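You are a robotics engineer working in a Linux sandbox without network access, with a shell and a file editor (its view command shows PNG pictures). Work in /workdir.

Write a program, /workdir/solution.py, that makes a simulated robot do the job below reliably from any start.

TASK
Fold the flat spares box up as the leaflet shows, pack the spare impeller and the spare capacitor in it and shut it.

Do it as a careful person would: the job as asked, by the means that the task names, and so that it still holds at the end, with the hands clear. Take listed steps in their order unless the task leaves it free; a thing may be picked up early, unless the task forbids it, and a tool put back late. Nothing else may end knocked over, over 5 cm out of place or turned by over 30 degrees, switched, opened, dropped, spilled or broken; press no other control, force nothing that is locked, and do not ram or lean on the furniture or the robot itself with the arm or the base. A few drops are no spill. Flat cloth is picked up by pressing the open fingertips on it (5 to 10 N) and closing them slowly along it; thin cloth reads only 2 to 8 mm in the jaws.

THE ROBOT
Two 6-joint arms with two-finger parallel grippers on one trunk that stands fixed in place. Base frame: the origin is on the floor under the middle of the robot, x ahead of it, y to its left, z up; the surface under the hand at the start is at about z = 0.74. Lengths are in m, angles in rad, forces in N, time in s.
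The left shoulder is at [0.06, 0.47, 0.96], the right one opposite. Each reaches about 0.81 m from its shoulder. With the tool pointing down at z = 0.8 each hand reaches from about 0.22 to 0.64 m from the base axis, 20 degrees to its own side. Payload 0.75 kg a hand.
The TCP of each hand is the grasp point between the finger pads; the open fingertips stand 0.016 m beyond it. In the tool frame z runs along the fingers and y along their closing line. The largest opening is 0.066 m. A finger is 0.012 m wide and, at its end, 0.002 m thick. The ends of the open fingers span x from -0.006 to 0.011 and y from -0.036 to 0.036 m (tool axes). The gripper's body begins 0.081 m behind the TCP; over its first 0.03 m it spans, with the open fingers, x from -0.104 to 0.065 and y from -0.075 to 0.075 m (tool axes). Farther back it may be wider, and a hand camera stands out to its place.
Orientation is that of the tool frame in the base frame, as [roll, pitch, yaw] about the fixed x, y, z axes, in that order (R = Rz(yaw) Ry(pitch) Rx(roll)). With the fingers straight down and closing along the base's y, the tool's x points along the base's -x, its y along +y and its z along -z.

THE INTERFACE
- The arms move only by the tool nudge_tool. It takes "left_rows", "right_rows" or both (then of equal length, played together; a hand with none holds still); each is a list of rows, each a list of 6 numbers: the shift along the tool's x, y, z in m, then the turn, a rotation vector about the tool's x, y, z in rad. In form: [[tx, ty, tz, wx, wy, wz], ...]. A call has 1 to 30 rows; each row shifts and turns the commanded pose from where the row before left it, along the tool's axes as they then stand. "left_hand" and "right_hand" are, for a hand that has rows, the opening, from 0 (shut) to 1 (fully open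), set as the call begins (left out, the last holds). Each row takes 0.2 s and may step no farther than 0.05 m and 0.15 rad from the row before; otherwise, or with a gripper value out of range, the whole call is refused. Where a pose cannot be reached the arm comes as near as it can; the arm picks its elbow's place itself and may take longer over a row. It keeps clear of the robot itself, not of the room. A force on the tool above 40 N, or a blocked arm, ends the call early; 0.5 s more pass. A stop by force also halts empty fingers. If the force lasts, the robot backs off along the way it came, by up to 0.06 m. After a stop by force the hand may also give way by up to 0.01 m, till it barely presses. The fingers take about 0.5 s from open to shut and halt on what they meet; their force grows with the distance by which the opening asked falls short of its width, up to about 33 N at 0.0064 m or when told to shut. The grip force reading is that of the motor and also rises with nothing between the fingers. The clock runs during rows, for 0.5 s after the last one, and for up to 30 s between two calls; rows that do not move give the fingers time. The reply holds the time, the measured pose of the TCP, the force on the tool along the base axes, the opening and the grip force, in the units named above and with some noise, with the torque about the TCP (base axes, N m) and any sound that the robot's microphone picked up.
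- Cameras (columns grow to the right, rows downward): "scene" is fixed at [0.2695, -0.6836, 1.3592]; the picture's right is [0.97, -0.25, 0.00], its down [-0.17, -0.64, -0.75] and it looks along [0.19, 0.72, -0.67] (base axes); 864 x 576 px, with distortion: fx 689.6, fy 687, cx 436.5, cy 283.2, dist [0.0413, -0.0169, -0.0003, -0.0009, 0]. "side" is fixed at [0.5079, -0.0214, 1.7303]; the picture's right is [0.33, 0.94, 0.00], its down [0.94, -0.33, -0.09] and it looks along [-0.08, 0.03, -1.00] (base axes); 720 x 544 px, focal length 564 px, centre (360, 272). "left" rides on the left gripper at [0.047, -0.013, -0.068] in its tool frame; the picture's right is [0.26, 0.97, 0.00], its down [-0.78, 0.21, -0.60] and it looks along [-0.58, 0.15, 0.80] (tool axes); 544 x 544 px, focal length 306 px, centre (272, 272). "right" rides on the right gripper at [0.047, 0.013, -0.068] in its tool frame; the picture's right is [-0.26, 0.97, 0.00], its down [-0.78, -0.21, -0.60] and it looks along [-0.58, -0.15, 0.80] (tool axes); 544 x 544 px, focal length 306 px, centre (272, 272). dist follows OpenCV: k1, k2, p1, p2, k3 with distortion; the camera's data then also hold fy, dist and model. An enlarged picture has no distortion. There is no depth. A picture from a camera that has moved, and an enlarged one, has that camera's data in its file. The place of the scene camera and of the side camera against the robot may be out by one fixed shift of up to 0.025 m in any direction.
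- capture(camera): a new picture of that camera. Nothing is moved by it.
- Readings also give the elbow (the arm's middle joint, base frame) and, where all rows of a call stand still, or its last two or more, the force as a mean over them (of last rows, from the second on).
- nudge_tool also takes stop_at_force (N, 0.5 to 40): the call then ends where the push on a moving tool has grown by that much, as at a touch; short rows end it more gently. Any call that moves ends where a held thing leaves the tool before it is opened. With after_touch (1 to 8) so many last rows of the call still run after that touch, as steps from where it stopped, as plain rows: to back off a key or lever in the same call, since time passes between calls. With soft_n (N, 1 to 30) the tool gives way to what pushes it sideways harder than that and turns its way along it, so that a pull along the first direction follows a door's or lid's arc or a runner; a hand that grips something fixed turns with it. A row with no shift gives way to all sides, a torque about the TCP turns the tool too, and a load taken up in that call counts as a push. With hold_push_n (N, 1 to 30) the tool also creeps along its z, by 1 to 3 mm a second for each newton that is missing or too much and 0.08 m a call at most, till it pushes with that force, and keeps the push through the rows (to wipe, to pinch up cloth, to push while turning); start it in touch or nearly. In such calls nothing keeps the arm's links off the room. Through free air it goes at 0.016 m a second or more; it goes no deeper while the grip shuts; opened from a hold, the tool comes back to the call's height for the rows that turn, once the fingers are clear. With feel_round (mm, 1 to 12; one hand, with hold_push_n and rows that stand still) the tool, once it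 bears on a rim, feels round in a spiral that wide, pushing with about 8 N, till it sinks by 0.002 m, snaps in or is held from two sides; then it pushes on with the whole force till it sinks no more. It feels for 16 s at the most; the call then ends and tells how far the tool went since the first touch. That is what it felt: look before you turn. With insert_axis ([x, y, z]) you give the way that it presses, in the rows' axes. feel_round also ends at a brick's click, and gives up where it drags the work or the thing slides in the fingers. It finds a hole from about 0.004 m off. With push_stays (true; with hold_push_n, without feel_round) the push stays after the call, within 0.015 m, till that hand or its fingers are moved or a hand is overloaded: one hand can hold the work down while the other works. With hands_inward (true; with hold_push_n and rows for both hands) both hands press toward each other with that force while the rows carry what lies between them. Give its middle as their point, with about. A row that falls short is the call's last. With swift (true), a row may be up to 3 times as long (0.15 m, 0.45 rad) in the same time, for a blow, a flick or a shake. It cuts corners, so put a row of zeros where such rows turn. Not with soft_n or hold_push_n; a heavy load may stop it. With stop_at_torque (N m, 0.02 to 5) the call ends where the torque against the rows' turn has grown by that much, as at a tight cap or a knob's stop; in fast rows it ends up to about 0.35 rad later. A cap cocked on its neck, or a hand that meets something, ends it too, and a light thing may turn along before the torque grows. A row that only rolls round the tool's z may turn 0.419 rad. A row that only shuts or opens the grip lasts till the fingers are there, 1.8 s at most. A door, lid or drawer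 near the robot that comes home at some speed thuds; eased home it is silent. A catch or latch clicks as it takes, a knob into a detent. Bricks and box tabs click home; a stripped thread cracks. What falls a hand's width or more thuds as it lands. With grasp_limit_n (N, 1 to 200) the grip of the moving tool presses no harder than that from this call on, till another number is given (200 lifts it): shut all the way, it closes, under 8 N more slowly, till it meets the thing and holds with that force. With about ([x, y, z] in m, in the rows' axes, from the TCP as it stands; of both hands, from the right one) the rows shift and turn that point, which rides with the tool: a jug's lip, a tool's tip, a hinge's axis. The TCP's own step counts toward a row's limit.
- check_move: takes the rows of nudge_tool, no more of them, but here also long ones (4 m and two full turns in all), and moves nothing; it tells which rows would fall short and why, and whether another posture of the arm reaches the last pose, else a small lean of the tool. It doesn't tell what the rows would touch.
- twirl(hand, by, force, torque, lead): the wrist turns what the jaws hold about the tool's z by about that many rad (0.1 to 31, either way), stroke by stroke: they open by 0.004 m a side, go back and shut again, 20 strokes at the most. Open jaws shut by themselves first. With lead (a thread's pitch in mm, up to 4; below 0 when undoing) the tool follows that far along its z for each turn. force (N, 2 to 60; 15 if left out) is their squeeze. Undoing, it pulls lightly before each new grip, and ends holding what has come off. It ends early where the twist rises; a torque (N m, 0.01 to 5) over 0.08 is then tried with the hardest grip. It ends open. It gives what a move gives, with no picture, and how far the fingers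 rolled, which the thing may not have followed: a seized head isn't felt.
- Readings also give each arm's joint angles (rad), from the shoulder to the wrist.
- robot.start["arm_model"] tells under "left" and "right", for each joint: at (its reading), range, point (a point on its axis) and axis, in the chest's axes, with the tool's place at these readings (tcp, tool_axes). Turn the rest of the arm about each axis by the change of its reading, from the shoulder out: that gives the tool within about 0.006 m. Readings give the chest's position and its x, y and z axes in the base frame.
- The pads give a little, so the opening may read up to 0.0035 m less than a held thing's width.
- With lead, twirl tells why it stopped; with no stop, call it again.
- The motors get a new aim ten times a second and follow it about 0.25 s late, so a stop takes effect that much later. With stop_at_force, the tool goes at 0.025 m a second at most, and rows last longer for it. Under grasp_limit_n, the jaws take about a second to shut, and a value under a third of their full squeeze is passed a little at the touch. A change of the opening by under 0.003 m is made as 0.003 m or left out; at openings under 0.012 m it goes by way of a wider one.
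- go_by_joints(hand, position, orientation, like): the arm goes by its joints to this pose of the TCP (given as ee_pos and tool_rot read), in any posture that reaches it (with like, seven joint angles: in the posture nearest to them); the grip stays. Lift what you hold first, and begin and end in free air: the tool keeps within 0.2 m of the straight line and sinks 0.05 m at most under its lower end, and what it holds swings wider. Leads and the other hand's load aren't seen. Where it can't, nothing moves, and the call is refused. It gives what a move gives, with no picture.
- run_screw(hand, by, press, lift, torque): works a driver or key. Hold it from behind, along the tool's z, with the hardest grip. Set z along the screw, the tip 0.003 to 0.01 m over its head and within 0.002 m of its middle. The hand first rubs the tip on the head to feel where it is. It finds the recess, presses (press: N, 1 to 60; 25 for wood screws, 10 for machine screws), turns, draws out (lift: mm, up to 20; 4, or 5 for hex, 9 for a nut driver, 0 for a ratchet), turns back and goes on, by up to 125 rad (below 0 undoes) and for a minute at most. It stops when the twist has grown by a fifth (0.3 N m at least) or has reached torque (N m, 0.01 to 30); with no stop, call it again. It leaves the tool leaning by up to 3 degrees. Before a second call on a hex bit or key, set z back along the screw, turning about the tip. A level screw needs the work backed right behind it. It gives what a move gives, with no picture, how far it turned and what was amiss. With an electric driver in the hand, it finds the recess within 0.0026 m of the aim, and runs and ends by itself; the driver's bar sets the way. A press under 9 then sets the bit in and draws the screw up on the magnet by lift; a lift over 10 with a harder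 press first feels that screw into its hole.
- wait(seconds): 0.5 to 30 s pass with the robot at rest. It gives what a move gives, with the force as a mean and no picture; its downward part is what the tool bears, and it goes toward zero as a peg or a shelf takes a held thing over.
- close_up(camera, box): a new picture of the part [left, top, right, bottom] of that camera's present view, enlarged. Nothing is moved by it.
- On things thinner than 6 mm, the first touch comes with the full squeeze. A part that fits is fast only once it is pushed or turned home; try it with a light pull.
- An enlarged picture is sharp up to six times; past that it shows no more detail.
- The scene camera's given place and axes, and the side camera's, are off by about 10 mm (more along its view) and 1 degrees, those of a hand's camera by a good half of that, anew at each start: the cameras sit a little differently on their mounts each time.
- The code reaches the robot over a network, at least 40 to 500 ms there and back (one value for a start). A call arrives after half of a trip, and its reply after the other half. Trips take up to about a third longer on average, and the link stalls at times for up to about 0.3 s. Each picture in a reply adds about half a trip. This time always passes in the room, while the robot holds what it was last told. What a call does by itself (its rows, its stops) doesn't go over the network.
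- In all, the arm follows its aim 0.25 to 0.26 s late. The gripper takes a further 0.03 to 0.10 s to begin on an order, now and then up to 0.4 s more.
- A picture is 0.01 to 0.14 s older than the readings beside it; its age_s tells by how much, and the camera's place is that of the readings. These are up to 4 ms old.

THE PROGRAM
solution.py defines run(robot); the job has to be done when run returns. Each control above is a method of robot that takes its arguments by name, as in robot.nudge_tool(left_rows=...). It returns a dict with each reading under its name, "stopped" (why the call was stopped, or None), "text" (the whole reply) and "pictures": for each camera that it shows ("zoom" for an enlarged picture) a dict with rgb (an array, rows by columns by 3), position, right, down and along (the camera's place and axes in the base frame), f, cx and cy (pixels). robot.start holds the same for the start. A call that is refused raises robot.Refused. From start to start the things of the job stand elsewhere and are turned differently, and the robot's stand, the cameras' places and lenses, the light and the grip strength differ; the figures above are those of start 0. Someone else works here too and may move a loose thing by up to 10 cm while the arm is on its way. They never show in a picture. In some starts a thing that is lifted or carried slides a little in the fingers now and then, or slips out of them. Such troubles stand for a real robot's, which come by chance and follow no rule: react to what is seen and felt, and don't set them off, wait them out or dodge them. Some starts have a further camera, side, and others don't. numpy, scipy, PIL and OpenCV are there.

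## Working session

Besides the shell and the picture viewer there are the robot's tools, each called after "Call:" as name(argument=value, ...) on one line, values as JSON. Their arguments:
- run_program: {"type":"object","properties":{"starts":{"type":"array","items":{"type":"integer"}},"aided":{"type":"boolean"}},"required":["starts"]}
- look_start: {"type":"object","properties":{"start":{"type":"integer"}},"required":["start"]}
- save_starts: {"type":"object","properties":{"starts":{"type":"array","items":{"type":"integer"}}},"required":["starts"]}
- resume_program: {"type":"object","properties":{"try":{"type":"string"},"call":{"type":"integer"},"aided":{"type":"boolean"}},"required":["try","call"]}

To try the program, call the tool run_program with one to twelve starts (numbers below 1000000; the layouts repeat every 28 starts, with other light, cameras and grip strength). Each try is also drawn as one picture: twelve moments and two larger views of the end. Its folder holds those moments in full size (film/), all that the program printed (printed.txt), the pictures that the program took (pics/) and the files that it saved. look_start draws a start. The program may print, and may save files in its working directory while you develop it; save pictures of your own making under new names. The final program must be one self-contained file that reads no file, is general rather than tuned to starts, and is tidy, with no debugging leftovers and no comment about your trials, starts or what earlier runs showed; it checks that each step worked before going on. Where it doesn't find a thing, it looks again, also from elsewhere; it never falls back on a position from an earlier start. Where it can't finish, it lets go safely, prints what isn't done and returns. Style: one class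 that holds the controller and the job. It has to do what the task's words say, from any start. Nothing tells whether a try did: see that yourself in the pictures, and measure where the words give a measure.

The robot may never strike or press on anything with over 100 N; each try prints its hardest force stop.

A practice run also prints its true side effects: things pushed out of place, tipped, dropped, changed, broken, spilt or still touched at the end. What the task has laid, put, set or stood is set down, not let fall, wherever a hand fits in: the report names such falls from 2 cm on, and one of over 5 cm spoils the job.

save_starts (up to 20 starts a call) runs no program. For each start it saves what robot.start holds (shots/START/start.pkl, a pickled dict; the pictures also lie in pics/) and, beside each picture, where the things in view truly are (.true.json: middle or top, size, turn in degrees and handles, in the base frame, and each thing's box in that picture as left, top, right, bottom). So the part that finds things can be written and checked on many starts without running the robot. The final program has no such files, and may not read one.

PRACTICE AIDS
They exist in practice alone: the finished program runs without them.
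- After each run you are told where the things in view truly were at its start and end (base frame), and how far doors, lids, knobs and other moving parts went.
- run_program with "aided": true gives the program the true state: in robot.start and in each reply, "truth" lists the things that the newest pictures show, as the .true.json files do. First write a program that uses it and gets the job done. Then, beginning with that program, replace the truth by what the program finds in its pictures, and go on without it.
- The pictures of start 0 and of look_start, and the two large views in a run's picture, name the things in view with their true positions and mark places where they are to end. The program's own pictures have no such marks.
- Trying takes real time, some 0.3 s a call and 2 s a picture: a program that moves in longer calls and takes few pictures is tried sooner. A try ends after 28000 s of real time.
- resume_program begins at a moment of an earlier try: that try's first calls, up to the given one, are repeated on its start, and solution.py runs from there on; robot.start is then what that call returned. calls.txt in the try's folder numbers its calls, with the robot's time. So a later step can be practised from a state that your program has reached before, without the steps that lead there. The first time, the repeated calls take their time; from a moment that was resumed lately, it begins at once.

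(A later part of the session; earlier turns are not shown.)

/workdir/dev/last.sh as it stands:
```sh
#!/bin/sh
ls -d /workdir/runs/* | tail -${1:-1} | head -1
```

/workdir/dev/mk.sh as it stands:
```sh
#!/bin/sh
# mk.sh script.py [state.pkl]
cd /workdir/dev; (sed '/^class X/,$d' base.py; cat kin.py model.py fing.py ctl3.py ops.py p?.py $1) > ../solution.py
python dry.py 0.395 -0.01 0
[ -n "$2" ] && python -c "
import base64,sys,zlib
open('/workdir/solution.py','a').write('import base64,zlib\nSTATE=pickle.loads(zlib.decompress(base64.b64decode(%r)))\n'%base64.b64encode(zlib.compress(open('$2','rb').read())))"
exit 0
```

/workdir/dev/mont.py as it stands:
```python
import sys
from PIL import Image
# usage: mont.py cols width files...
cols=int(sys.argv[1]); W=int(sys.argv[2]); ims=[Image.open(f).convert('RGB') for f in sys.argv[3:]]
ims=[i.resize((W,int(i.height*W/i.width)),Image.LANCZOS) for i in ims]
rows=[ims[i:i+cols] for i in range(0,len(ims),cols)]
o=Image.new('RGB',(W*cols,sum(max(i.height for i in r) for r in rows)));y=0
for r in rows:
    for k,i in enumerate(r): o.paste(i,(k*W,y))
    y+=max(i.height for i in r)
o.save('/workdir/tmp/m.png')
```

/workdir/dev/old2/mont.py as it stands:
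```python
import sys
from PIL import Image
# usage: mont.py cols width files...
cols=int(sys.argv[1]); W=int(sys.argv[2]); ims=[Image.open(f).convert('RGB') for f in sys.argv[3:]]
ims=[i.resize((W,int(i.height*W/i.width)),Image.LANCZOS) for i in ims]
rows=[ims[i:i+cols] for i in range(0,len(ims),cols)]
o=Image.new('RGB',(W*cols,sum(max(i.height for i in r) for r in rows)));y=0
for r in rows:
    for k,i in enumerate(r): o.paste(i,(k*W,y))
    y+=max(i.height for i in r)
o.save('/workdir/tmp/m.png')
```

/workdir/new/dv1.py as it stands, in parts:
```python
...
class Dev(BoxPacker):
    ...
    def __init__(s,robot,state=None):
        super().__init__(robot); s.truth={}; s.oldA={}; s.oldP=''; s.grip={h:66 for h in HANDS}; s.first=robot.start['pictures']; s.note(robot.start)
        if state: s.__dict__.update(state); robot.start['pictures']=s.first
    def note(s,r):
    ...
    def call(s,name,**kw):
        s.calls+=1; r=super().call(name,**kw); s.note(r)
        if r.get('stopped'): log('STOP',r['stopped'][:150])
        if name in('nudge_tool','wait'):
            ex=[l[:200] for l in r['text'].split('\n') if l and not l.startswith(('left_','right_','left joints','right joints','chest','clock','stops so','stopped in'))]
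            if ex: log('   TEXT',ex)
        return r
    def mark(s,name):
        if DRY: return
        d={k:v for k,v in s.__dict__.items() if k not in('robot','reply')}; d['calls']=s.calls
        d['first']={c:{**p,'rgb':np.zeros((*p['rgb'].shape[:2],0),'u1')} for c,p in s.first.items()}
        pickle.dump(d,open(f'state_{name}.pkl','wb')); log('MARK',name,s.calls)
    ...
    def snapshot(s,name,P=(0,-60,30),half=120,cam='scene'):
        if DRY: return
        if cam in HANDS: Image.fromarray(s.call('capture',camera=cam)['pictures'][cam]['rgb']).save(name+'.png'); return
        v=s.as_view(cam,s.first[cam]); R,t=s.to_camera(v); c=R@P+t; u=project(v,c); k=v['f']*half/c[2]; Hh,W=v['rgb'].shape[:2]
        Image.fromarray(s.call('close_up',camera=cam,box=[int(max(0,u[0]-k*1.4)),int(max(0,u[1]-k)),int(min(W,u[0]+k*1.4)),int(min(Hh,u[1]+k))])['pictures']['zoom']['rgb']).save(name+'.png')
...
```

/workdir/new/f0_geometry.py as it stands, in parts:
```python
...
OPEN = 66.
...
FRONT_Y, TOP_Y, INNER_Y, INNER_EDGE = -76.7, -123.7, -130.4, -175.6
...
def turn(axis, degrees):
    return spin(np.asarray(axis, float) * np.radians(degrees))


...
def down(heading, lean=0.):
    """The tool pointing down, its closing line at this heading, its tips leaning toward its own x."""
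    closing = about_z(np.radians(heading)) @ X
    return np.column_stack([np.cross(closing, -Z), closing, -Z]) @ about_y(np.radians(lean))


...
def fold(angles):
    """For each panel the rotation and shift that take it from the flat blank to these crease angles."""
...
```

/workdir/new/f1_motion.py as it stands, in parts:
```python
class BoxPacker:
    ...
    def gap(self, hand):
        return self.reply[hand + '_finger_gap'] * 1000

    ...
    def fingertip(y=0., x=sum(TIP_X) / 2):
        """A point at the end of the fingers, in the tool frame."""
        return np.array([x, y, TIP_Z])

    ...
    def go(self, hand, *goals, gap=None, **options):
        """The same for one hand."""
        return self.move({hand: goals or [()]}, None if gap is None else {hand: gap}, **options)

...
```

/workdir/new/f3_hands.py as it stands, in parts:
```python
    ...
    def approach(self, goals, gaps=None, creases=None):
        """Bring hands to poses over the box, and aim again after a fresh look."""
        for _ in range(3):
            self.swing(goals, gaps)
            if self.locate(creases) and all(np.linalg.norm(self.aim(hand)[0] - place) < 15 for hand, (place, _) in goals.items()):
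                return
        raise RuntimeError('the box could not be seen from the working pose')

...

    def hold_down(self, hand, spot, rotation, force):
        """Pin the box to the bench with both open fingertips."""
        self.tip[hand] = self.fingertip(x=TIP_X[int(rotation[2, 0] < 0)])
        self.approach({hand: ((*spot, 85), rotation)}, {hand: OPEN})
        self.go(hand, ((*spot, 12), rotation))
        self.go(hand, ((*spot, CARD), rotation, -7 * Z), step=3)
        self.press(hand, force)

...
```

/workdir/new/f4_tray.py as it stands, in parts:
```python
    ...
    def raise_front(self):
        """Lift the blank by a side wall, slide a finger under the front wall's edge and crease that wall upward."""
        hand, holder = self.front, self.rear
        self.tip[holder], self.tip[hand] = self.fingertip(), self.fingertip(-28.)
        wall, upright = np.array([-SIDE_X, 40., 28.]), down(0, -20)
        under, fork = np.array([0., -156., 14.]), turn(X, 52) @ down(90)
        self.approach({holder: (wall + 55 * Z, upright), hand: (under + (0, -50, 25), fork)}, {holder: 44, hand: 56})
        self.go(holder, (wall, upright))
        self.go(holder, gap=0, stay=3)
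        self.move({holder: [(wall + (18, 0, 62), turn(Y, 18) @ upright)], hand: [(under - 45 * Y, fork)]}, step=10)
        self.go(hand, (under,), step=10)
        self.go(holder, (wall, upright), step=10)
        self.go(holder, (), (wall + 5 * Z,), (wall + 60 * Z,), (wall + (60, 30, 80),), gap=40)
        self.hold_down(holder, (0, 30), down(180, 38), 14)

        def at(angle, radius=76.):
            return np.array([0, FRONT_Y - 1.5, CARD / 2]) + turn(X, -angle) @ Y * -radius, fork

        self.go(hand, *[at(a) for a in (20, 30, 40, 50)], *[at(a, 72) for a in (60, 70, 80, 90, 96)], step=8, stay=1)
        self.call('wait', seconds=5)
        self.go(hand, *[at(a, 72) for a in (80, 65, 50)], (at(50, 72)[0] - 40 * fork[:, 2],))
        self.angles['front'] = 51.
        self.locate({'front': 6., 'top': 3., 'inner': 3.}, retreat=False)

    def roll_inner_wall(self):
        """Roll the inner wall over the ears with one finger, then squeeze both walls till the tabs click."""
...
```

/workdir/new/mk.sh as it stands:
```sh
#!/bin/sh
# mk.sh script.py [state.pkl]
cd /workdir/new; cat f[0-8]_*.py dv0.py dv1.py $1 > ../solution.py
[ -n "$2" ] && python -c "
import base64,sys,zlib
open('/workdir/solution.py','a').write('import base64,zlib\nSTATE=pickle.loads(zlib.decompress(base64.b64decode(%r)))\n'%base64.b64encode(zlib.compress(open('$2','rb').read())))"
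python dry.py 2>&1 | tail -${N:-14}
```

```bash
cd /workdir; d=$(dev/last.sh); cut -c1-210 $d/log.txt | head -42
```

```text
calib True 164/164 103/109 105/105 110/126 212/227 124/129 136/158 100/111 158/164 91/110 110/110 76/93 178/178 108/130 182/195 85/89 193/205 93/116 201/251 282/294 389,-18,740 |  @387,-17,741 -14 0 slack 1.0
MARK found 48
  see approach:4 53 ok 147/152 123/142 216/234 207/268 moved 0,0 err 2,-1 0.2  | 
  see place_blank:19 61 ok 73/105 62/75 222/227 219/271 moved 6,0 err 2,-1 -0.0  |  @399,-9,742 -4 0
  see approach:4 66 ok 149/154 126/137 231/236 217/273 moved 0,0 err 2,-1 -0.0  | 
  see place_blank:19 74 ok 70/128 52/68 226/230 215/276 moved 5,1 err 2,-1 -0.3  |  @398,-8,742 -2 0
  see approach:4 79 ok 76/100 51/69 242/278 200/271 moved 0,1 err 2,-1 -0.2  | 
STOP stopped in row 6 (left hand): the held thing left the tool; the commanded pose is now the measured one
  see start_side:14 92 ok 85/91 54/73 226/232 188/271 moved 2,0 err 2,-1 0.4 side+=-0(0) |  @400,-8,742 -2 0
  see approach:4 97 ok 78/104 53/72 238/270 194/269 moved 0,0 err 2,-1 0.4  | 
STOP stopped in row 10 (left hand): the held thing left the tool; the commanded pose is now the measured one
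  see start_side:14 110 ok 81/84 50/67 227/235 224/269 moved 0,-2 err 1,-1 -0.2 side+=6(6) | side+=6 @400,-10,742 -1 0
  see approach:4 115 ok 79/102 51/66 237/275 205/268 moved 0,0 err 1,-1 -0.1  | 
  see start_side:14 127 ok 35/79 43/61 215/239 232/272 moved -9,10 err 3,1 0.1 side+=28(27) | side+=27 @403,-1,741 -1 0
  see approach:4 132 ok 106/117 45/59 217/246 221/278 moved -1,-2 err 2,-1 0.0  | 
  see start_side:14 144 ok 99/104 33/46 193/229 207/279 moved 10,0 err 1,1 -0.3 side-=23(23) | side-=23 @394,-31,742 0 0
  see approach:4 150 ok 259/260 64/87 182/227 227/263 moved 1,0 err 2,0 -0.2  | 
  see fold_sides:10 178 ok 84/107 90/108 262/314 217/305 moved 3,2 err 2,0 -0.5 side+=95(95) side-=93(92) ear-=-32(-32) rear-=-33(-32) ear+=-40(-40) rear+=-40(-40) | ear+=-40 ear-=-32 side+=95 rear-=-32 side-=9
MARK sides 178
  see approach:4 183 ok 185/193 90/107 279/284 238/327 moved 0,0 err 2,-1 -0.5  | 
  see fold_front_:4 197 ok 107/125 97/101 255/267 263/302 moved 0,-2 err 2,-1 -0.0  | ear-=90 side-=90 @397,-30,742 0 0
  see fold_front_:4 208 ok 71/103 48/58 242/253 257/283 moved 1,-1 err 2,0 -0.1  | ear+=90 side+=90 @398,-32,741 0 0
  see fold_front_:6 213 ok 122/132 48/59 258/265 220/283 moved -1,0 err 2,-1 -0.2  |  @398,-31,742 0 0
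MARK ears 213
  see approach:4 218 ok 80/87 137/138 225/245 235/289 moved 0,0 err 2,-1 -0.2  | 
raise_front:7 l -98,41,25 e-1,1,-3 F1,-2,2 g44.0 | 
raise_front:8 l -98,42,25 e-1,2,-3 F0,1,7 g1.8 |  @397,-31,741 0 0
raise_front:9 l -78,43,88 e1,3,-2 F-8,9,1 g1.8 |  @406,-31,778 0 17
raise_front:9 r 2,-202,13 e2,-1,-1 F-7,-2,4 g55.9 | 
raise_front:10 r 1,-158,13 e1,-2,-1 F-6,-3,4 g55.9 |  @406,-31,779 0 17
raise_front:11 l -95,41,29 e2,1,1 F5,-6,-1 g1.8 | inner=2 top=3 front=7 side-=92 @401,-30,749 1 2
raise_front:12 l -37,71,108 e0,1,0 F-6,7,0 g39.8 | front=2 back=2 @401,-29,747 1 3
  see approach:4 230 FAIL 32/77 73/117 152/252 192/304 moved 0,0 err -1,-3 0.8  | 
  see approach:4 234 FAIL 26/75 75/115 199/259 223/320 moved 0,0 err -1,-3 0.8  | 
   TEXT ['heard: thud']
  see approach:4 240 FAIL 39/198 10/120 69/262 49/294 moved 0,0 err 35,-36 -6.2  | inner=1 top=0 front=-1 @365,4,742 -6 0
  see approach:4 240 ok 188/189 110/114 263/263 223/287 moved -33,35 err 2,0 -0.4 side+=91(90) side-=92(92) ear-=91(90) rear-=-32(-32) ear+=91(89) rear+=-41(-40) | 
  see approach:4 245 ok 58/74 114/117 237/245 249/301 moved 0,0 err 2,-1 -0.4  | 
hold_down:4 l 3,32,10 e3,2,-2 F-6,5,4 g65.8 | 
hold_down:5 l 3,31,4 e3,1,1 F-8,7,14 g66.0 | back=0 @365,3,741 -6 0
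press:6 l 3,30,4 e3,0,1 F-6,8,18 g66.0 |  @365,2,741 -6 0
raise_front:18 r 1,-71,73 e1,0,-1 F-5,-7,3 g66.0 | 
```

```bash
cd /workdir; python - <<'E'
p='new/f3_hands.py'; s=open(p).read()
s=s.replace('''    def hold_down(self, hand, spot, rotation, force):''','''    def hold_down(self, hand, spot, rotation, force, look=True):''')
s=s.replace('''        self.approach({hand: ((*spot, 85), rotation)}, {hand: OPEN})
''','''        (self.approach if look else self.swing)({hand: ((*spot, 85), rotation)}, {hand: OPEN})
''')
open(p,'w').write(s)
p='new/f4_tray.py'; s=open(p).read()
s=s.replace("self.hold_down(holder, (0, 30), down(180, 38), 14)","self.hold_down(holder, (0, 30), down(180, 38), 14, look=False)")
open(p,'w').write(s)
E
cat > new/x2.py <<'E'
def run(robot):
    x=Dev(robot,STATE); x.keep_views=True
    x.raise_front(); x.mark('raised')
    x.roll_inner_wall(); x.mark('front')
E
new/mk.sh x2.py /workdir/runs/051_start5/state_ears.pkl
```

```text
time 53
```

Call:
resume_program(try="051_start5", call=213, aided=true)

```text
start 5: the program ran to its end; ended at 359 s after 35 calls; force stops 0; side effects: sp box is still touched; picture: runs/052_start5/film.png
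truly, at the start (base frame, m): flat spares box middle [0.387, -0.017, 0.741], turned -14.0 degrees; spare impeller middle [0.534, -0.287, 0.752], turned -124.0 degrees; flat spares box inside top [0.387, -0.015, 0.743], turned -14.0 degrees; spare capacitor middle [0.41, 0.456, 0.752], turned 113.0 degrees; flat spares box inner wall middle [0.349, -0.166, 0.741], turned to 0.0 degrees (shut 90.0, open 0.0); flat spares box wall top middle [0.355, -0.14, 0.741], turned to -0.0 degrees (shut 90.0, open 0.0); flat spares box front wall middle [0.362, -0.114, 0.741], turned to -0.0 degrees (shut 90.0, open 0.0); flat spares box right front ear middle [0.478, -0.146, 0.741], turned to -0.0 degrees (shut 90.0, open 0.0); flat spares box left front ear middle [0.245, -0.087, 0.741], turned to -0.0 degrees (shut 90.0, open 0.0); flat spares box right side middle [0.503, -0.047, 0.741], turned to 0.0 degrees (shut 90.0, open 0.0); flat spares box left lid wing middle [0.329, 0.202, 0.741], turned to 0.0 degrees (shut 90.0, open 0.0); flat spares box left back ear middle [0.295, 0.109, 0.741], turned to 0.0 degrees (shut 90.0, open 0.0); flat spares box lid middle [0.435, 0.172, 0.741], turned to 0.0 degrees (shut 90.0, open 0.0); flat spares box left side middle [0.27, 0.012, 0.741], turned to 0.0 degrees (shut 90.0, open 0.0); flat spares box back wall middle [0.411, 0.08, 0.741], turned to -0.0 degrees (shut 90.0, open 0.0); flat spares box lid flap middle [0.457, 0.26, 0.741], turned to 0.0 degrees (shut 90.0, open 0.0)
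truly, at the end (base frame, m): flat spares box middle [0.401, -0.03, 0.741], turned 1.0 degrees; spare impeller middle [0.534, -0.287, 0.752], turned -124.0 degrees; flat spares box inside top [0.401, -0.029, 0.743], turned 1.0 degrees; spare capacitor middle [0.41, 0.456, 0.752], turned 113.0 degrees; flat spares box inner wall middle [0.403, -0.117, 0.801], turned to 29.6 degrees (shut 90.0, open 0.0); flat spares box back wall middle [0.399, 0.07, 0.741], turned to 0.1 degrees (shut 90.0, open 0.0); flat spares box wall top middle [0.403, -0.135, 0.782], turned to 55.4 degrees (shut 90.0, open 0.0); flat spares box front wall middle [0.403, -0.121, 0.76], turned to 52.2 degrees (shut 90.0, open 0.0); flat spares box right front ear middle [0.469, -0.102, 0.764], turned to 89.4 degrees (shut 90.0, open 0.0); flat spares box left front ear middle [0.336, -0.105, 0.764], turned to 89.4 degrees (shut 90.0, open 0.0); flat spares box right side middle [0.497, -0.028, 0.765], turned to 91.4 degrees (shut 90.0, open 0.0); flat spares box left side middle [0.305, -0.032, 0.765], turned to 91.6 degrees (shut 90.0, open 0.0); flat spares box left back ear middle [0.289, 0.063, 0.765], turned to -31.9 degrees (shut 90.0, open 0.0); flat spares box right back ear middle [0.512, 0.066, 0.765], turned to -39.6 degrees (shut 90.0, open 0.0); flat spares box lid middle [0.397, 0.165, 0.742], turned to -0.1 degrees (shut 90.0, open 0.0); flat spares box right lid wing middle [0.507, 0.17, 0.742], turned to 0.5 degrees (shut 90.0, open 0.0)
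truly, parts that move: flat spares box inner wall turns from 90 (shut) to 0 (open) degrees: 0 at the start, 0 to 57.8 on the way, 29.6 at the end; flat spares box wall top turns from 90 (shut) to 0 (open) degrees: -0 at the start, -0 to 98.9 on the way, 55.4 at the end; flat spares box front wall turns from 90 (shut) to 0 (open) degrees: -0 at the start, -0 to 90.8 on the way, 52.2 at the end; flat spares box right front ear turns from 90 (shut) to 0 (open) degrees: -0 at the start, -70.9 to 157.8 on the way, 89.4 at the end; flat spares box left front ear turns from 90 (shut) to 0 (open) degrees: -0 at the start, -59.8 to 158.1 on the way, 89.4 at the end; flat spares box right side turns from 90 (shut) to 0 (open) degrees: 0 at the start, -1.7 to 158.3 on the way, 91.4 at the end; flat spares box left lid wing turns from 90 (shut) to 0 (open) degrees: 0 at the start, 0 to 0.3 on the way, 0.3 at the end; flat spares box left back ear turns from 90 (shut) to 0 (open) degrees: 0 at the start, -59.8 to 1.1 on the way, -31.9 at the end
```

```bash
cd /workdir; d=$(dev/last.sh); cut -c1-210 $d/log.txt | tail -n +9; python dev/mont.py 3 500 $d/s[1-5].png
```

```text
(no output)
```

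View /workdir/tmp/m.png

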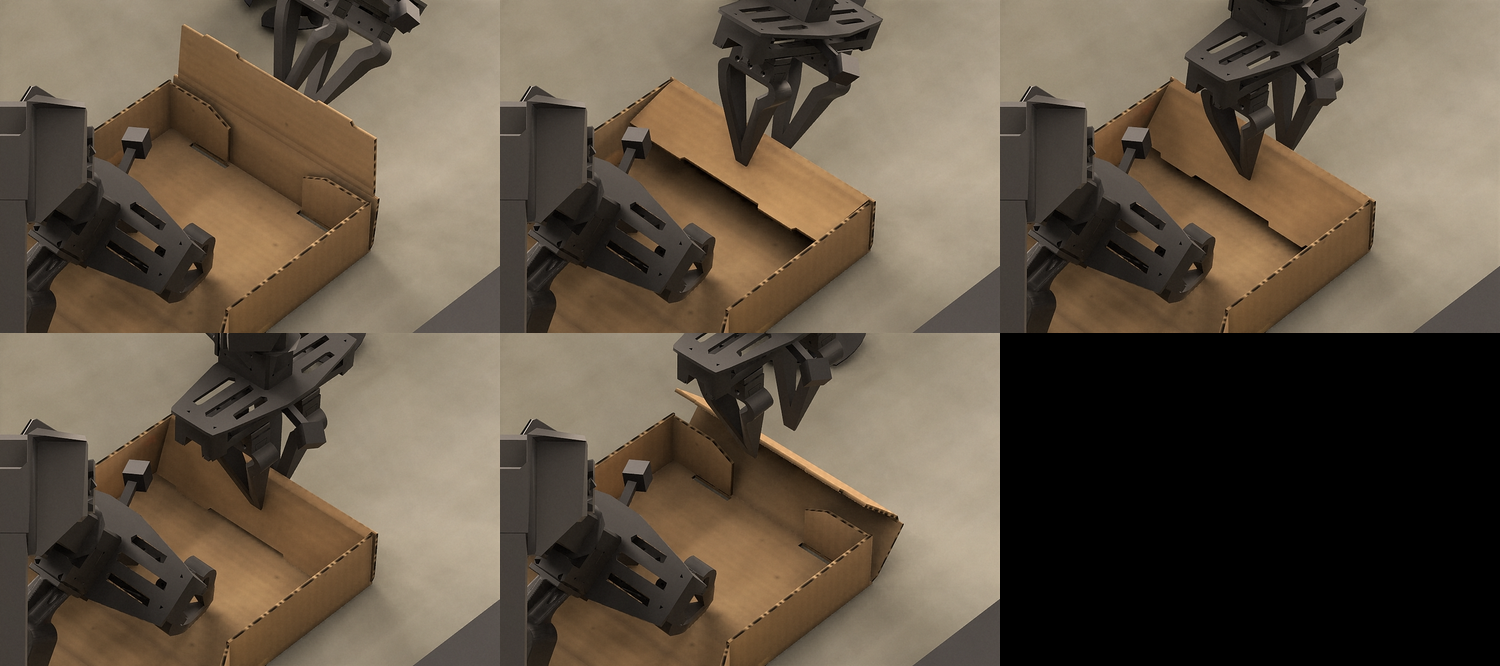

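```bash
cd /workdir; d=$(dev/last.sh); echo $d; cut -c1-210 $d/log.txt | tail -n 16; ls $d | head -30
```

```text
/workdir/runs/052_start5
  see approach:4 218 ok 79/86 133/137 226/245 236/289 moved 0,0 err 1,-1 -0.2  | 
  see raise_front:22 236 ok 1/3 118/152 241/305 272/296 moved 3,2 err 2,0 -0.4 front=49(50) top=2(1) inner=2(1) | front=50 side-=91 @401,-29,741 1 0
MARK raised 236
MARK front 248
calls.txt
film
film.png
log.txt
pics
printed.txt
s1.png
s2.png
s3.png
s4.png
s5.png
see218.pkl
see236.pkl
solution.py
state_front.pkl
state_raised.pkl
```

```bash
cd /workdir; sed -i "s/if state: s.__dict__.update(state); robot.start\['pictures'\]=s.first/if state: s.__dict__.update(state); robot.start['pictures']=s.first; s.quiet=s.keep_views=False/; s/g{s.gap(h):.1f}\"/g{s.gap(h):.1f}\/{s.reply[h+'_finger_force']:.0f}\"/" new/dv1.py
cat > new/x3.py <<'E'
def run(robot):
    s=Dev(robot,STATE); hand,gap=s.front,50.; s.tip[hand]=s.fingertip(gap/2+1)
    def at(front,top,inner,radius,tilt,force=None):
        R,t=fold({'front':front,'top':top,'inner':inner})['inner']; return R@(0,INNER_Y-radius,0)+t,turn(X,tilt)@down(90),force
    s.go(hand,((0,-175,95),turn(X,45)@down(90)),((0,-175,70),),gap=gap)
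    s.go(hand,*[at(f,0,0,24,45) for f in (48,62,76,88)],step=8)
    s.go(hand,at(90,12,4,24,42,7*Y),at(90,30,4,25,40,7*Y-3*Z),at(90,50,4,26,36,4*Y-5*Z),step=4)
    s.go(hand,at(89,70,4,30,32,Y-6*Z),at(89,90,4,34,26,-6*Z),step=4)
    s.go(hand,at(89,92,20,36,18,-2*Y-6*Z),at(89,92,40,37,8,-4*Y-4*Z),step=4)
    s.go(hand,at(89,92,52,39,2,-4*Y-3*Z),step=4); s.mark('over')
    s.tip[hand]=s.fingertip(); Zm=lambda n:s.snapshot(n,(50,-65,15),45)
    s.go(hand,((0,-71,11),down(90),(0,0,0)),((0,-73.4,11),),gap=0,step=3,stay=5,grasp_limit_n=200); Zm('s1')
    s.call('wait',seconds=3); s.go(hand); Zm('s2')
    s.go(hand,((0,-73.4,14),)); s.go(hand,((0,-73.4,17),)); Zm('s3')
    s.go(hand,((0,-73.4,11),None,-8*Z),stay=3); Zm('s4')
    s.go(hand,(None,None,(0,0,0)),((0,-73.4,22),),((0,-73.4,90),),gap=50); s.snapshot('s5')
E
new/mk.sh x3.py /workdir/runs/052_start5/state_raised.pkl
```

```text
time 25
```

Call:
resume_program(try="052_start5", call=236, aided=true)

```text
start 5: the program ran to its end; ended at 367 s after 18 calls; force stops 0; side effects: sp box is still touched; picture: runs/053_start5/film.png
truly, at the start (base frame, m): flat spares box middle [0.387, -0.017, 0.741], turned -14.0 degrees; spare impeller middle [0.534, -0.287, 0.752], turned -124.0 degrees; flat spares box inside top [0.387, -0.015, 0.743], turned -14.0 degrees; spare capacitor middle [0.41, 0.456, 0.752], turned 113.0 degrees; flat spares box inner wall middle [0.349, -0.166, 0.741], turned to 0.0 degrees (shut 90.0, open 0.0); flat spares box wall top middle [0.355, -0.14, 0.741], turned to -0.0 degrees (shut 90.0, open 0.0); flat spares box front wall middle [0.362, -0.114, 0.741], turned to -0.0 degrees (shut 90.0, open 0.0); flat spares box right front ear middle [0.478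, -0.146, 0.741], turned to -0.0 degrees (shut 90.0, open 0.0); flat spares box left front ear middle [0.245, -0.087, 0.741], turned to -0.0 degrees (shut 90.0, open 0.0); flat spares box right side middle [0.503, -0.047, 0.741], turned to 0.0 degrees (shut 90.0, open 0.0); flat spares box left lid wing middle [0.329, 0.202, 0.741], turned to 0.0 degrees (shut 90.0, open 0.0); flat spares box left back ear middle [0.295, 0.109, 0.741], turned to 0.0 degrees (shut 90.0, open 0.0); flat spares box lid middle [0.435, 0.172, 0.741], turned to 0.0 degrees (shut 90.0, open 0.0); flat spares box left side middle [0.27, 0.012, 0.741], turned to 0.0 degrees (shut 90.0, open 0.0); flat spares box back wall middle [0.411, 0.08, 0.741], turned to -0.0 degrees (shut 90.0, open 0.0); flat spares box lid flap middle [0.457, 0.26, 0.741], turned to 0.0 degrees (shut 90.0, open 0.0)
truly, at the end (base frame, m): flat spares box middle [0.4, -0.032, 0.741], turned 1.0 degrees; spare impeller middle [0.534, -0.287, 0.752], turned -124.0 degrees; flat spares box inside top [0.4, -0.03, 0.743], turned 1.0 degrees; spare capacitor middle [0.41, 0.456, 0.752], turned 113.0 degrees; flat spares box inner wall middle [0.401, -0.115, 0.796], turned to 44.6 degrees (shut 90.0, open 0.0); flat spares box back wall middle [0.399, 0.068, 0.741], turned to 0.1 degrees (shut 90.0, open 0.0); flat spares box wall top middle [0.401, -0.136, 0.782], turned to 54.3 degrees (shut 90.0, open 0.0); flat spares box front wall middle [0.401, -0.123, 0.76], turned to 52.2 degrees (shut 90.0, open 0.0); flat spares box right front ear middle [0.468, -0.105, 0.765], turned to 89.0 degrees (shut 90.0, open 0.0); flat spares box right side middle [0.496, -0.031, 0.765], turned to 90.6 degrees (shut 90.0, open 0.0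); flat spares box left side middle [0.304, -0.033, 0.765], turned to 91.1 degrees (shut 90.0, open 0.0); flat spares box left front ear middle [0.334, -0.106, 0.764], turned to 89.3 degrees (shut 90.0, open 0.0); flat spares box left back ear middle [0.289, 0.062, 0.765], turned to -31.9 degrees (shut 90.0, open 0.0); flat spares box right back ear middle [0.512, 0.063, 0.765], turned to -39.6 degrees (shut 90.0, open 0.0); flat spares box lid middle [0.398, 0.163, 0.742], turned to -0.1 degrees (shut 90.0, open 0.0); flat spares box right lid wing middle [0.507, 0.168, 0.742], turned to 0.5 degrees (shut 90.0, open 0.0)
truly, parts that move: flat spares box inner wall turns from 90 (shut) to 0 (open) degrees: 0 at the start, 0 to 82.6 on the way, 44.6 at the end; flat spares box wall top turns from 90 (shut) to 0 (open) degrees: -0 at the start, -0 to 98.6 on the way, 54.3 at the end; flat spares box front wall turns from 90 (shut) to 0 (open) degrees: -0 at the start, -0 to 90.7 on the way, 52.2 at the end; flat spares box right front ear turns from 90 (shut) to 0 (open) degrees: -0 at the start, -0 to 93.7 on the way, 89 at the end; flat spares box left front ear turns from 90 (shut) to 0 (open) degrees: -0 at the start, -0 to 93.7 on the way, 89.3 at the end; flat spares box right side turns from 90 (shut) to 0 (open) degrees: 0 at the start, 0 to 90.6 on the way, 90.6 at the end; flat spares box left lid wing turns from 90 (shut) to 0 (open) degrees: 0 at the start, 0 to 0.3 on the way, 0.3 at the end; flat spares box left back ear turns from 90 (shut) to 0 (open) degrees: 0 at the start, -32 to 0 on the way, -31.9 at the end
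```

```bash
cd /workdir; d=$(dev/last.sh); cut -c1-210 $d/log.txt; python dev/mont.py 3 500 $d/s[1-5].png
```

```text
run:4 r 0,-177,68 e0,-2,-2 F-5,-2,3 g49.7/0 | 
run:5 r 0,-83,77 e0,-2,-2 F-6,-6,3 g49.7/0 | top=2 front=86
run:6 r 0,-51,68 e0,0,-1 F-7,-8,6 g49.7/0 | inner=12 top=43 front=91 ear+=94 ear-=94
run:7 r 0,-40,45 e0,-3,-3 F-8,-8,5 g49.7/0 | inner=10 top=90
run:8 r 1,-43,26 e1,-1,1 F-8,-5,6 g50.2/1 | inner=32 top=99
run:9 r 1,-47,19 e1,-1,1 F-6,-5,7 g50.2/1 | inner=45
MARK over 242
run:11 r 0,-70,17 e0,4,6 F6,9,-2 g20.0/32 | inner=65 top=95 front=89 ear+=90 ear-=90 @401,-30,741 1 0
run:12 r 0,-70,17 e0,3,6 F5,6,-4 g19.4/31 | inner=69 top=92
run:13 r 0,-70,17 e0,3,3 F8,10,-8 g18.9/29 | inner=71
run:13 r -1,-72,17 e-1,1,0 F5,7,-8 g18.0/25 | inner=78 top=86 @400,-31,741 1 0
run:14 r -1,-72,17 e-1,1,6 F1,1,25 g16.9/22 | inner=83 top=83
run:15 r -1,-73,89 e-1,0,-1 F-1,0,-5 g49.9/0 | inner=45 top=54 front=52 @400,-32,741 1 0
```

View /workdir/tmp/m.png

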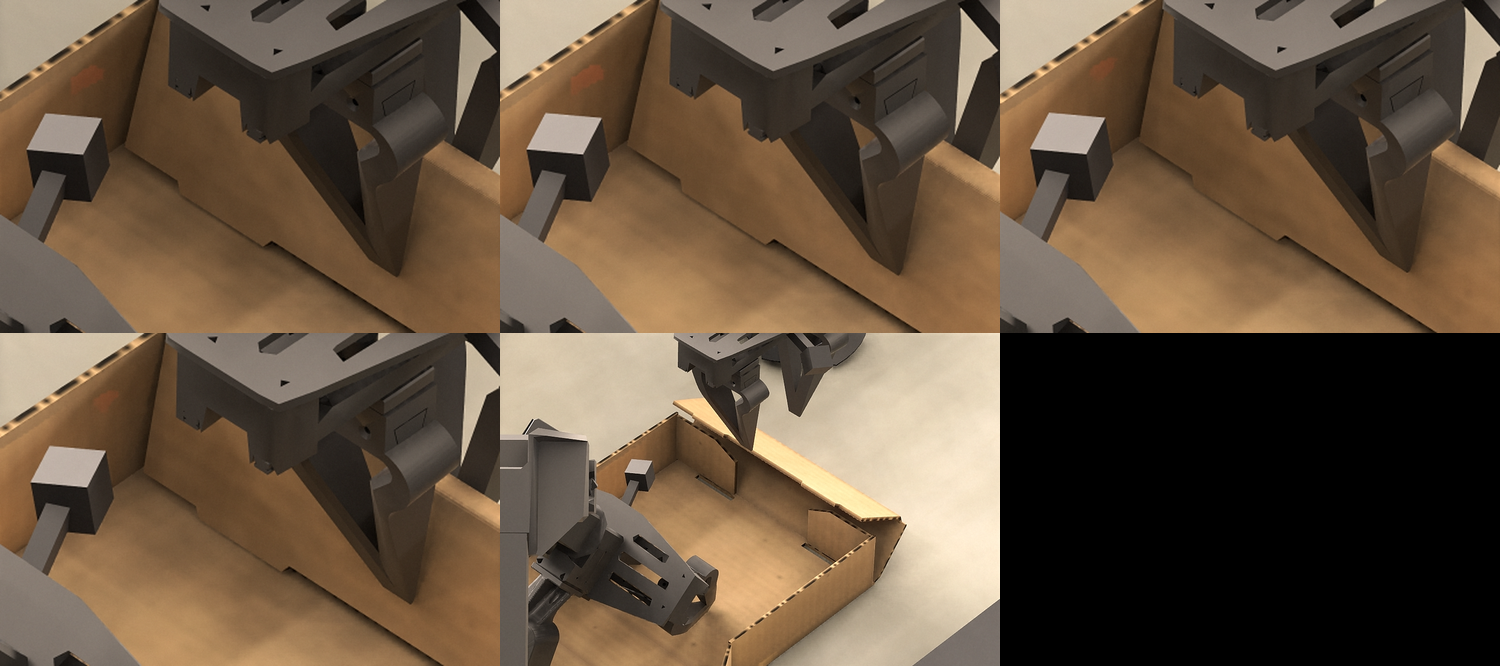

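```bash
cd /workdir; cat > new/x3.py <<'E'
def run(robot):
    s=Dev(robot,STATE); hand=s.front
    s.tip[hand]=s.fingertip(); Zm=lambda n:s.snapshot(n,(50,-65,15),45)
    s.go(hand,((0,-71,15),down(90),(0,0,0)),((0,-73.4,15),),gap=0,step=3,stay=3)
    for k in range(8):
        s.go(hand,((0,-73.4,17),None,(0,0,2)),gap=0,stay=5)
        if s.gap(hand)<9.5: break
    Zm('s1')
    s.go(hand,((0,-73.4,13),None,-6*Z),stay=3); Zm('s2')
    s.go(hand,(None,None,(0,0,0)),((0,-73.4,22),),((0,-73.4,90),),gap=50); s.snapshot('s3')
E
new/mk.sh x3.py /workdir/runs/053_start5/state_over.pkl
```

```text
time 7
```

Call:
resume_program(try="053_start5", call=242, aided=true)

```text
start 5: the program ran to its end; ended at 373 s after 15 calls; force stops 1, the hardest at 40 N; side effects: sp box is still touched; picture: runs/054_start5/film.png
truly, at the start (base frame, m): flat spares box middle [0.387, -0.017, 0.741], turned -14.0 degrees; spare impeller middle [0.534, -0.287, 0.752], turned -124.0 degrees; flat spares box inside top [0.387, -0.015, 0.743], turned -14.0 degrees; spare capacitor middle [0.41, 0.456, 0.752], turned 113.0 degrees; flat spares box inner wall middle [0.349, -0.166, 0.741], turned to 0.0 degrees (shut 90.0, open 0.0); flat spares box wall top middle [0.355, -0.14, 0.741], turned to -0.0 degrees (shut 90.0, open 0.0); flat spares box front wall middle [0.362, -0.114, 0.741], turned to -0.0 degrees (shut 90.0, open 0.0); flat spares box right front ear middle [0.478, -0.146, 0.741], turned to -0.0 degrees (shut 90.0, open 0.0); flat spares box left front ear middle [0.245, -0.087, 0.741], turned to -0.0 degrees (shut 90.0, open 0.0); flat spares box right side middle [0.503, -0.047, 0.741], turned to 0.0 degrees (shut 90.0, open 0.0);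 flat spares box left lid wing middle [0.329, 0.202, 0.741], turned to 0.0 degrees (shut 90.0, open 0.0); flat spares box left back ear middle [0.295, 0.109, 0.741], turned to 0.0 degrees (shut 90.0, open 0.0); flat spares box lid middle [0.435, 0.172, 0.741], turned to 0.0 degrees (shut 90.0, open 0.0); flat spares box left side middle [0.27, 0.012, 0.741], turned to 0.0 degrees (shut 90.0, open 0.0); flat spares box back wall middle [0.411, 0.08, 0.741], turned to -0.0 degrees (shut 90.0, open 0.0); flat spares box lid flap middle [0.457, 0.26, 0.741], turned to 0.0 degrees (shut 90.0, open 0.0)
truly, at the end (base frame, m): flat spares box middle [0.402, -0.03, 0.741], turned 2.0 degrees; spare impeller middle [0.534, -0.287, 0.752], turned -124.0 degrees; flat spares box inside top [0.402, -0.028, 0.743], turned 2.0 degrees; spare capacitor middle [0.41, 0.456, 0.752], turned 113.0 degrees; flat spares box wall top middle [0.404, -0.103, 0.789], turned to 75.7 degrees (shut 90.0, open 0.0); flat spares box back wall middle [0.4, 0.07, 0.741], turned to 0.0 degrees (shut 90.0, open 0.0); flat spares box inner wall middle [0.404, -0.1, 0.767], turned to 103.1 degrees (shut 90.0, open 0.0); flat spares box front wall middle [0.405, -0.107, 0.765], turned to 89.6 degrees (shut 90.0, open 0.0); flat spares box right side middle [0.499, -0.027, 0.765], turned to 90.6 degrees (shut 90.0, open 0.0); flat spares box left side middle [0.306, -0.033, 0.765], turned to 91.1 degrees (shut 90.0, open 0.0); flat spares box right front ear middle [0.471, -0.102, 0.765], turned to 89.6 degrees (shut 90.0, open 0.0); flat spares box left front ear middle [0.338, -0.105, 0.764], turned to 89.6 degrees (shut 90.0, open 0.0); flat spares box left back ear middle [0.29, 0.063, 0.765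], turned to -31.9 degrees (shut 90.0, open 0.0); flat spares box right back ear middle [0.513, 0.067, 0.765], turned to -39.6 degrees (shut 90.0, open 0.0); flat spares box lid middle [0.397, 0.165, 0.741], turned to -0.0 degrees (shut 90.0, open 0.0); flat spares box right lid wing middle [0.507, 0.171, 0.742], turned to 0.5 degrees (shut 90.0, open 0.0)
truly, parts that move: flat spares box inner wall turns from 90 (shut) to 0 (open) degrees: 0 at the start, 0 to 109.2 on the way, 103.1 at the end; flat spares box wall top turns from 90 (shut) to 0 (open) degrees: -0 at the start, -0 to 98.6 on the way, 75.7 at the end; flat spares box front wall turns from 90 (shut) to 0 (open) degrees: -0 at the start, -0 to 90.7 on the way, 89.6 at the end; flat spares box right front ear turns from 90 (shut) to 0 (open) degrees: -0 at the start, -0 to 93.7 on the way, 89.6 at the end; flat spares box left front ear turns from 90 (shut) to 0 (open) degrees: -0 at the start, -0 to 93.7 on the way, 89.6 at the end; flat spares box right side turns from 90 (shut) to 0 (open) degrees: 0 at the start, 0 to 90.6 on the way, 90.6 at the end; flat spares box left lid wing turns from 90 (shut) to 0 (open) degrees: 0 at the start, 0 to 0 on the way, 0 at the end; flat spares box left back ear turns from 90 (shut) to 0 (open) degrees: 0 at the start, -31.9 to 0 on the way, -31.9 at the end
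```

```bash
cd /workdir; d=$(dev/last.sh); cut -c1-210 $d/log.txt; python dev/mont.py 3 400 $d/s[1-5].png
```

```text
STOP stopped in row 2 (left hand): the force on the tool passed its limit at 40 N (the readings are from after the stop); the commanded pose is now the mea
run:3 r 0,-70,17 e0,0,0 F-2,-3,10 g19.8/33 | inner=67 top=94 front=89 ear+=90 ear-=90 @402,-30,741 1 0
run:5 r 0,-71,17 e0,2,0 F10,10,-5 g17.4/33 | inner=79 top=85 @402,-30,742 1 0
run:5 r 0,-71,18 e0,2,1 F8,9,-4 g16.9/33 | inner=82 top=84
run:5 r 1,-71,18 e1,2,1 F8,7,-4 g16.3/33 | inner=84 top=82
run:5 r 1,-72,18 e1,2,1 F7,7,-4 g15.6/33 | inner=87 top=80
run:5 r 0,-72,18 e0,1,1 F5,5,-4 g15.0/33 | inner=90 top=78 @402,-30,742 1 1
run:5 r 1,-72,18 e1,1,1 F4,3,-4 g13.4/33 | inner=96 top=74
run:5 r 1,-75,19 e1,-1,2 F4,4,-6 g8.4/33 | inner=109 top=71 @403,-30,742 2 1
run:8 r 2,-75,17 e2,-2,4 F3,2,21 g8.4/33 |  @402,-30,741 2 0
run:9 r 2,-74,91 e2,0,1 F-1,-1,-5 g50.4/0 | inner=103 top=76
```

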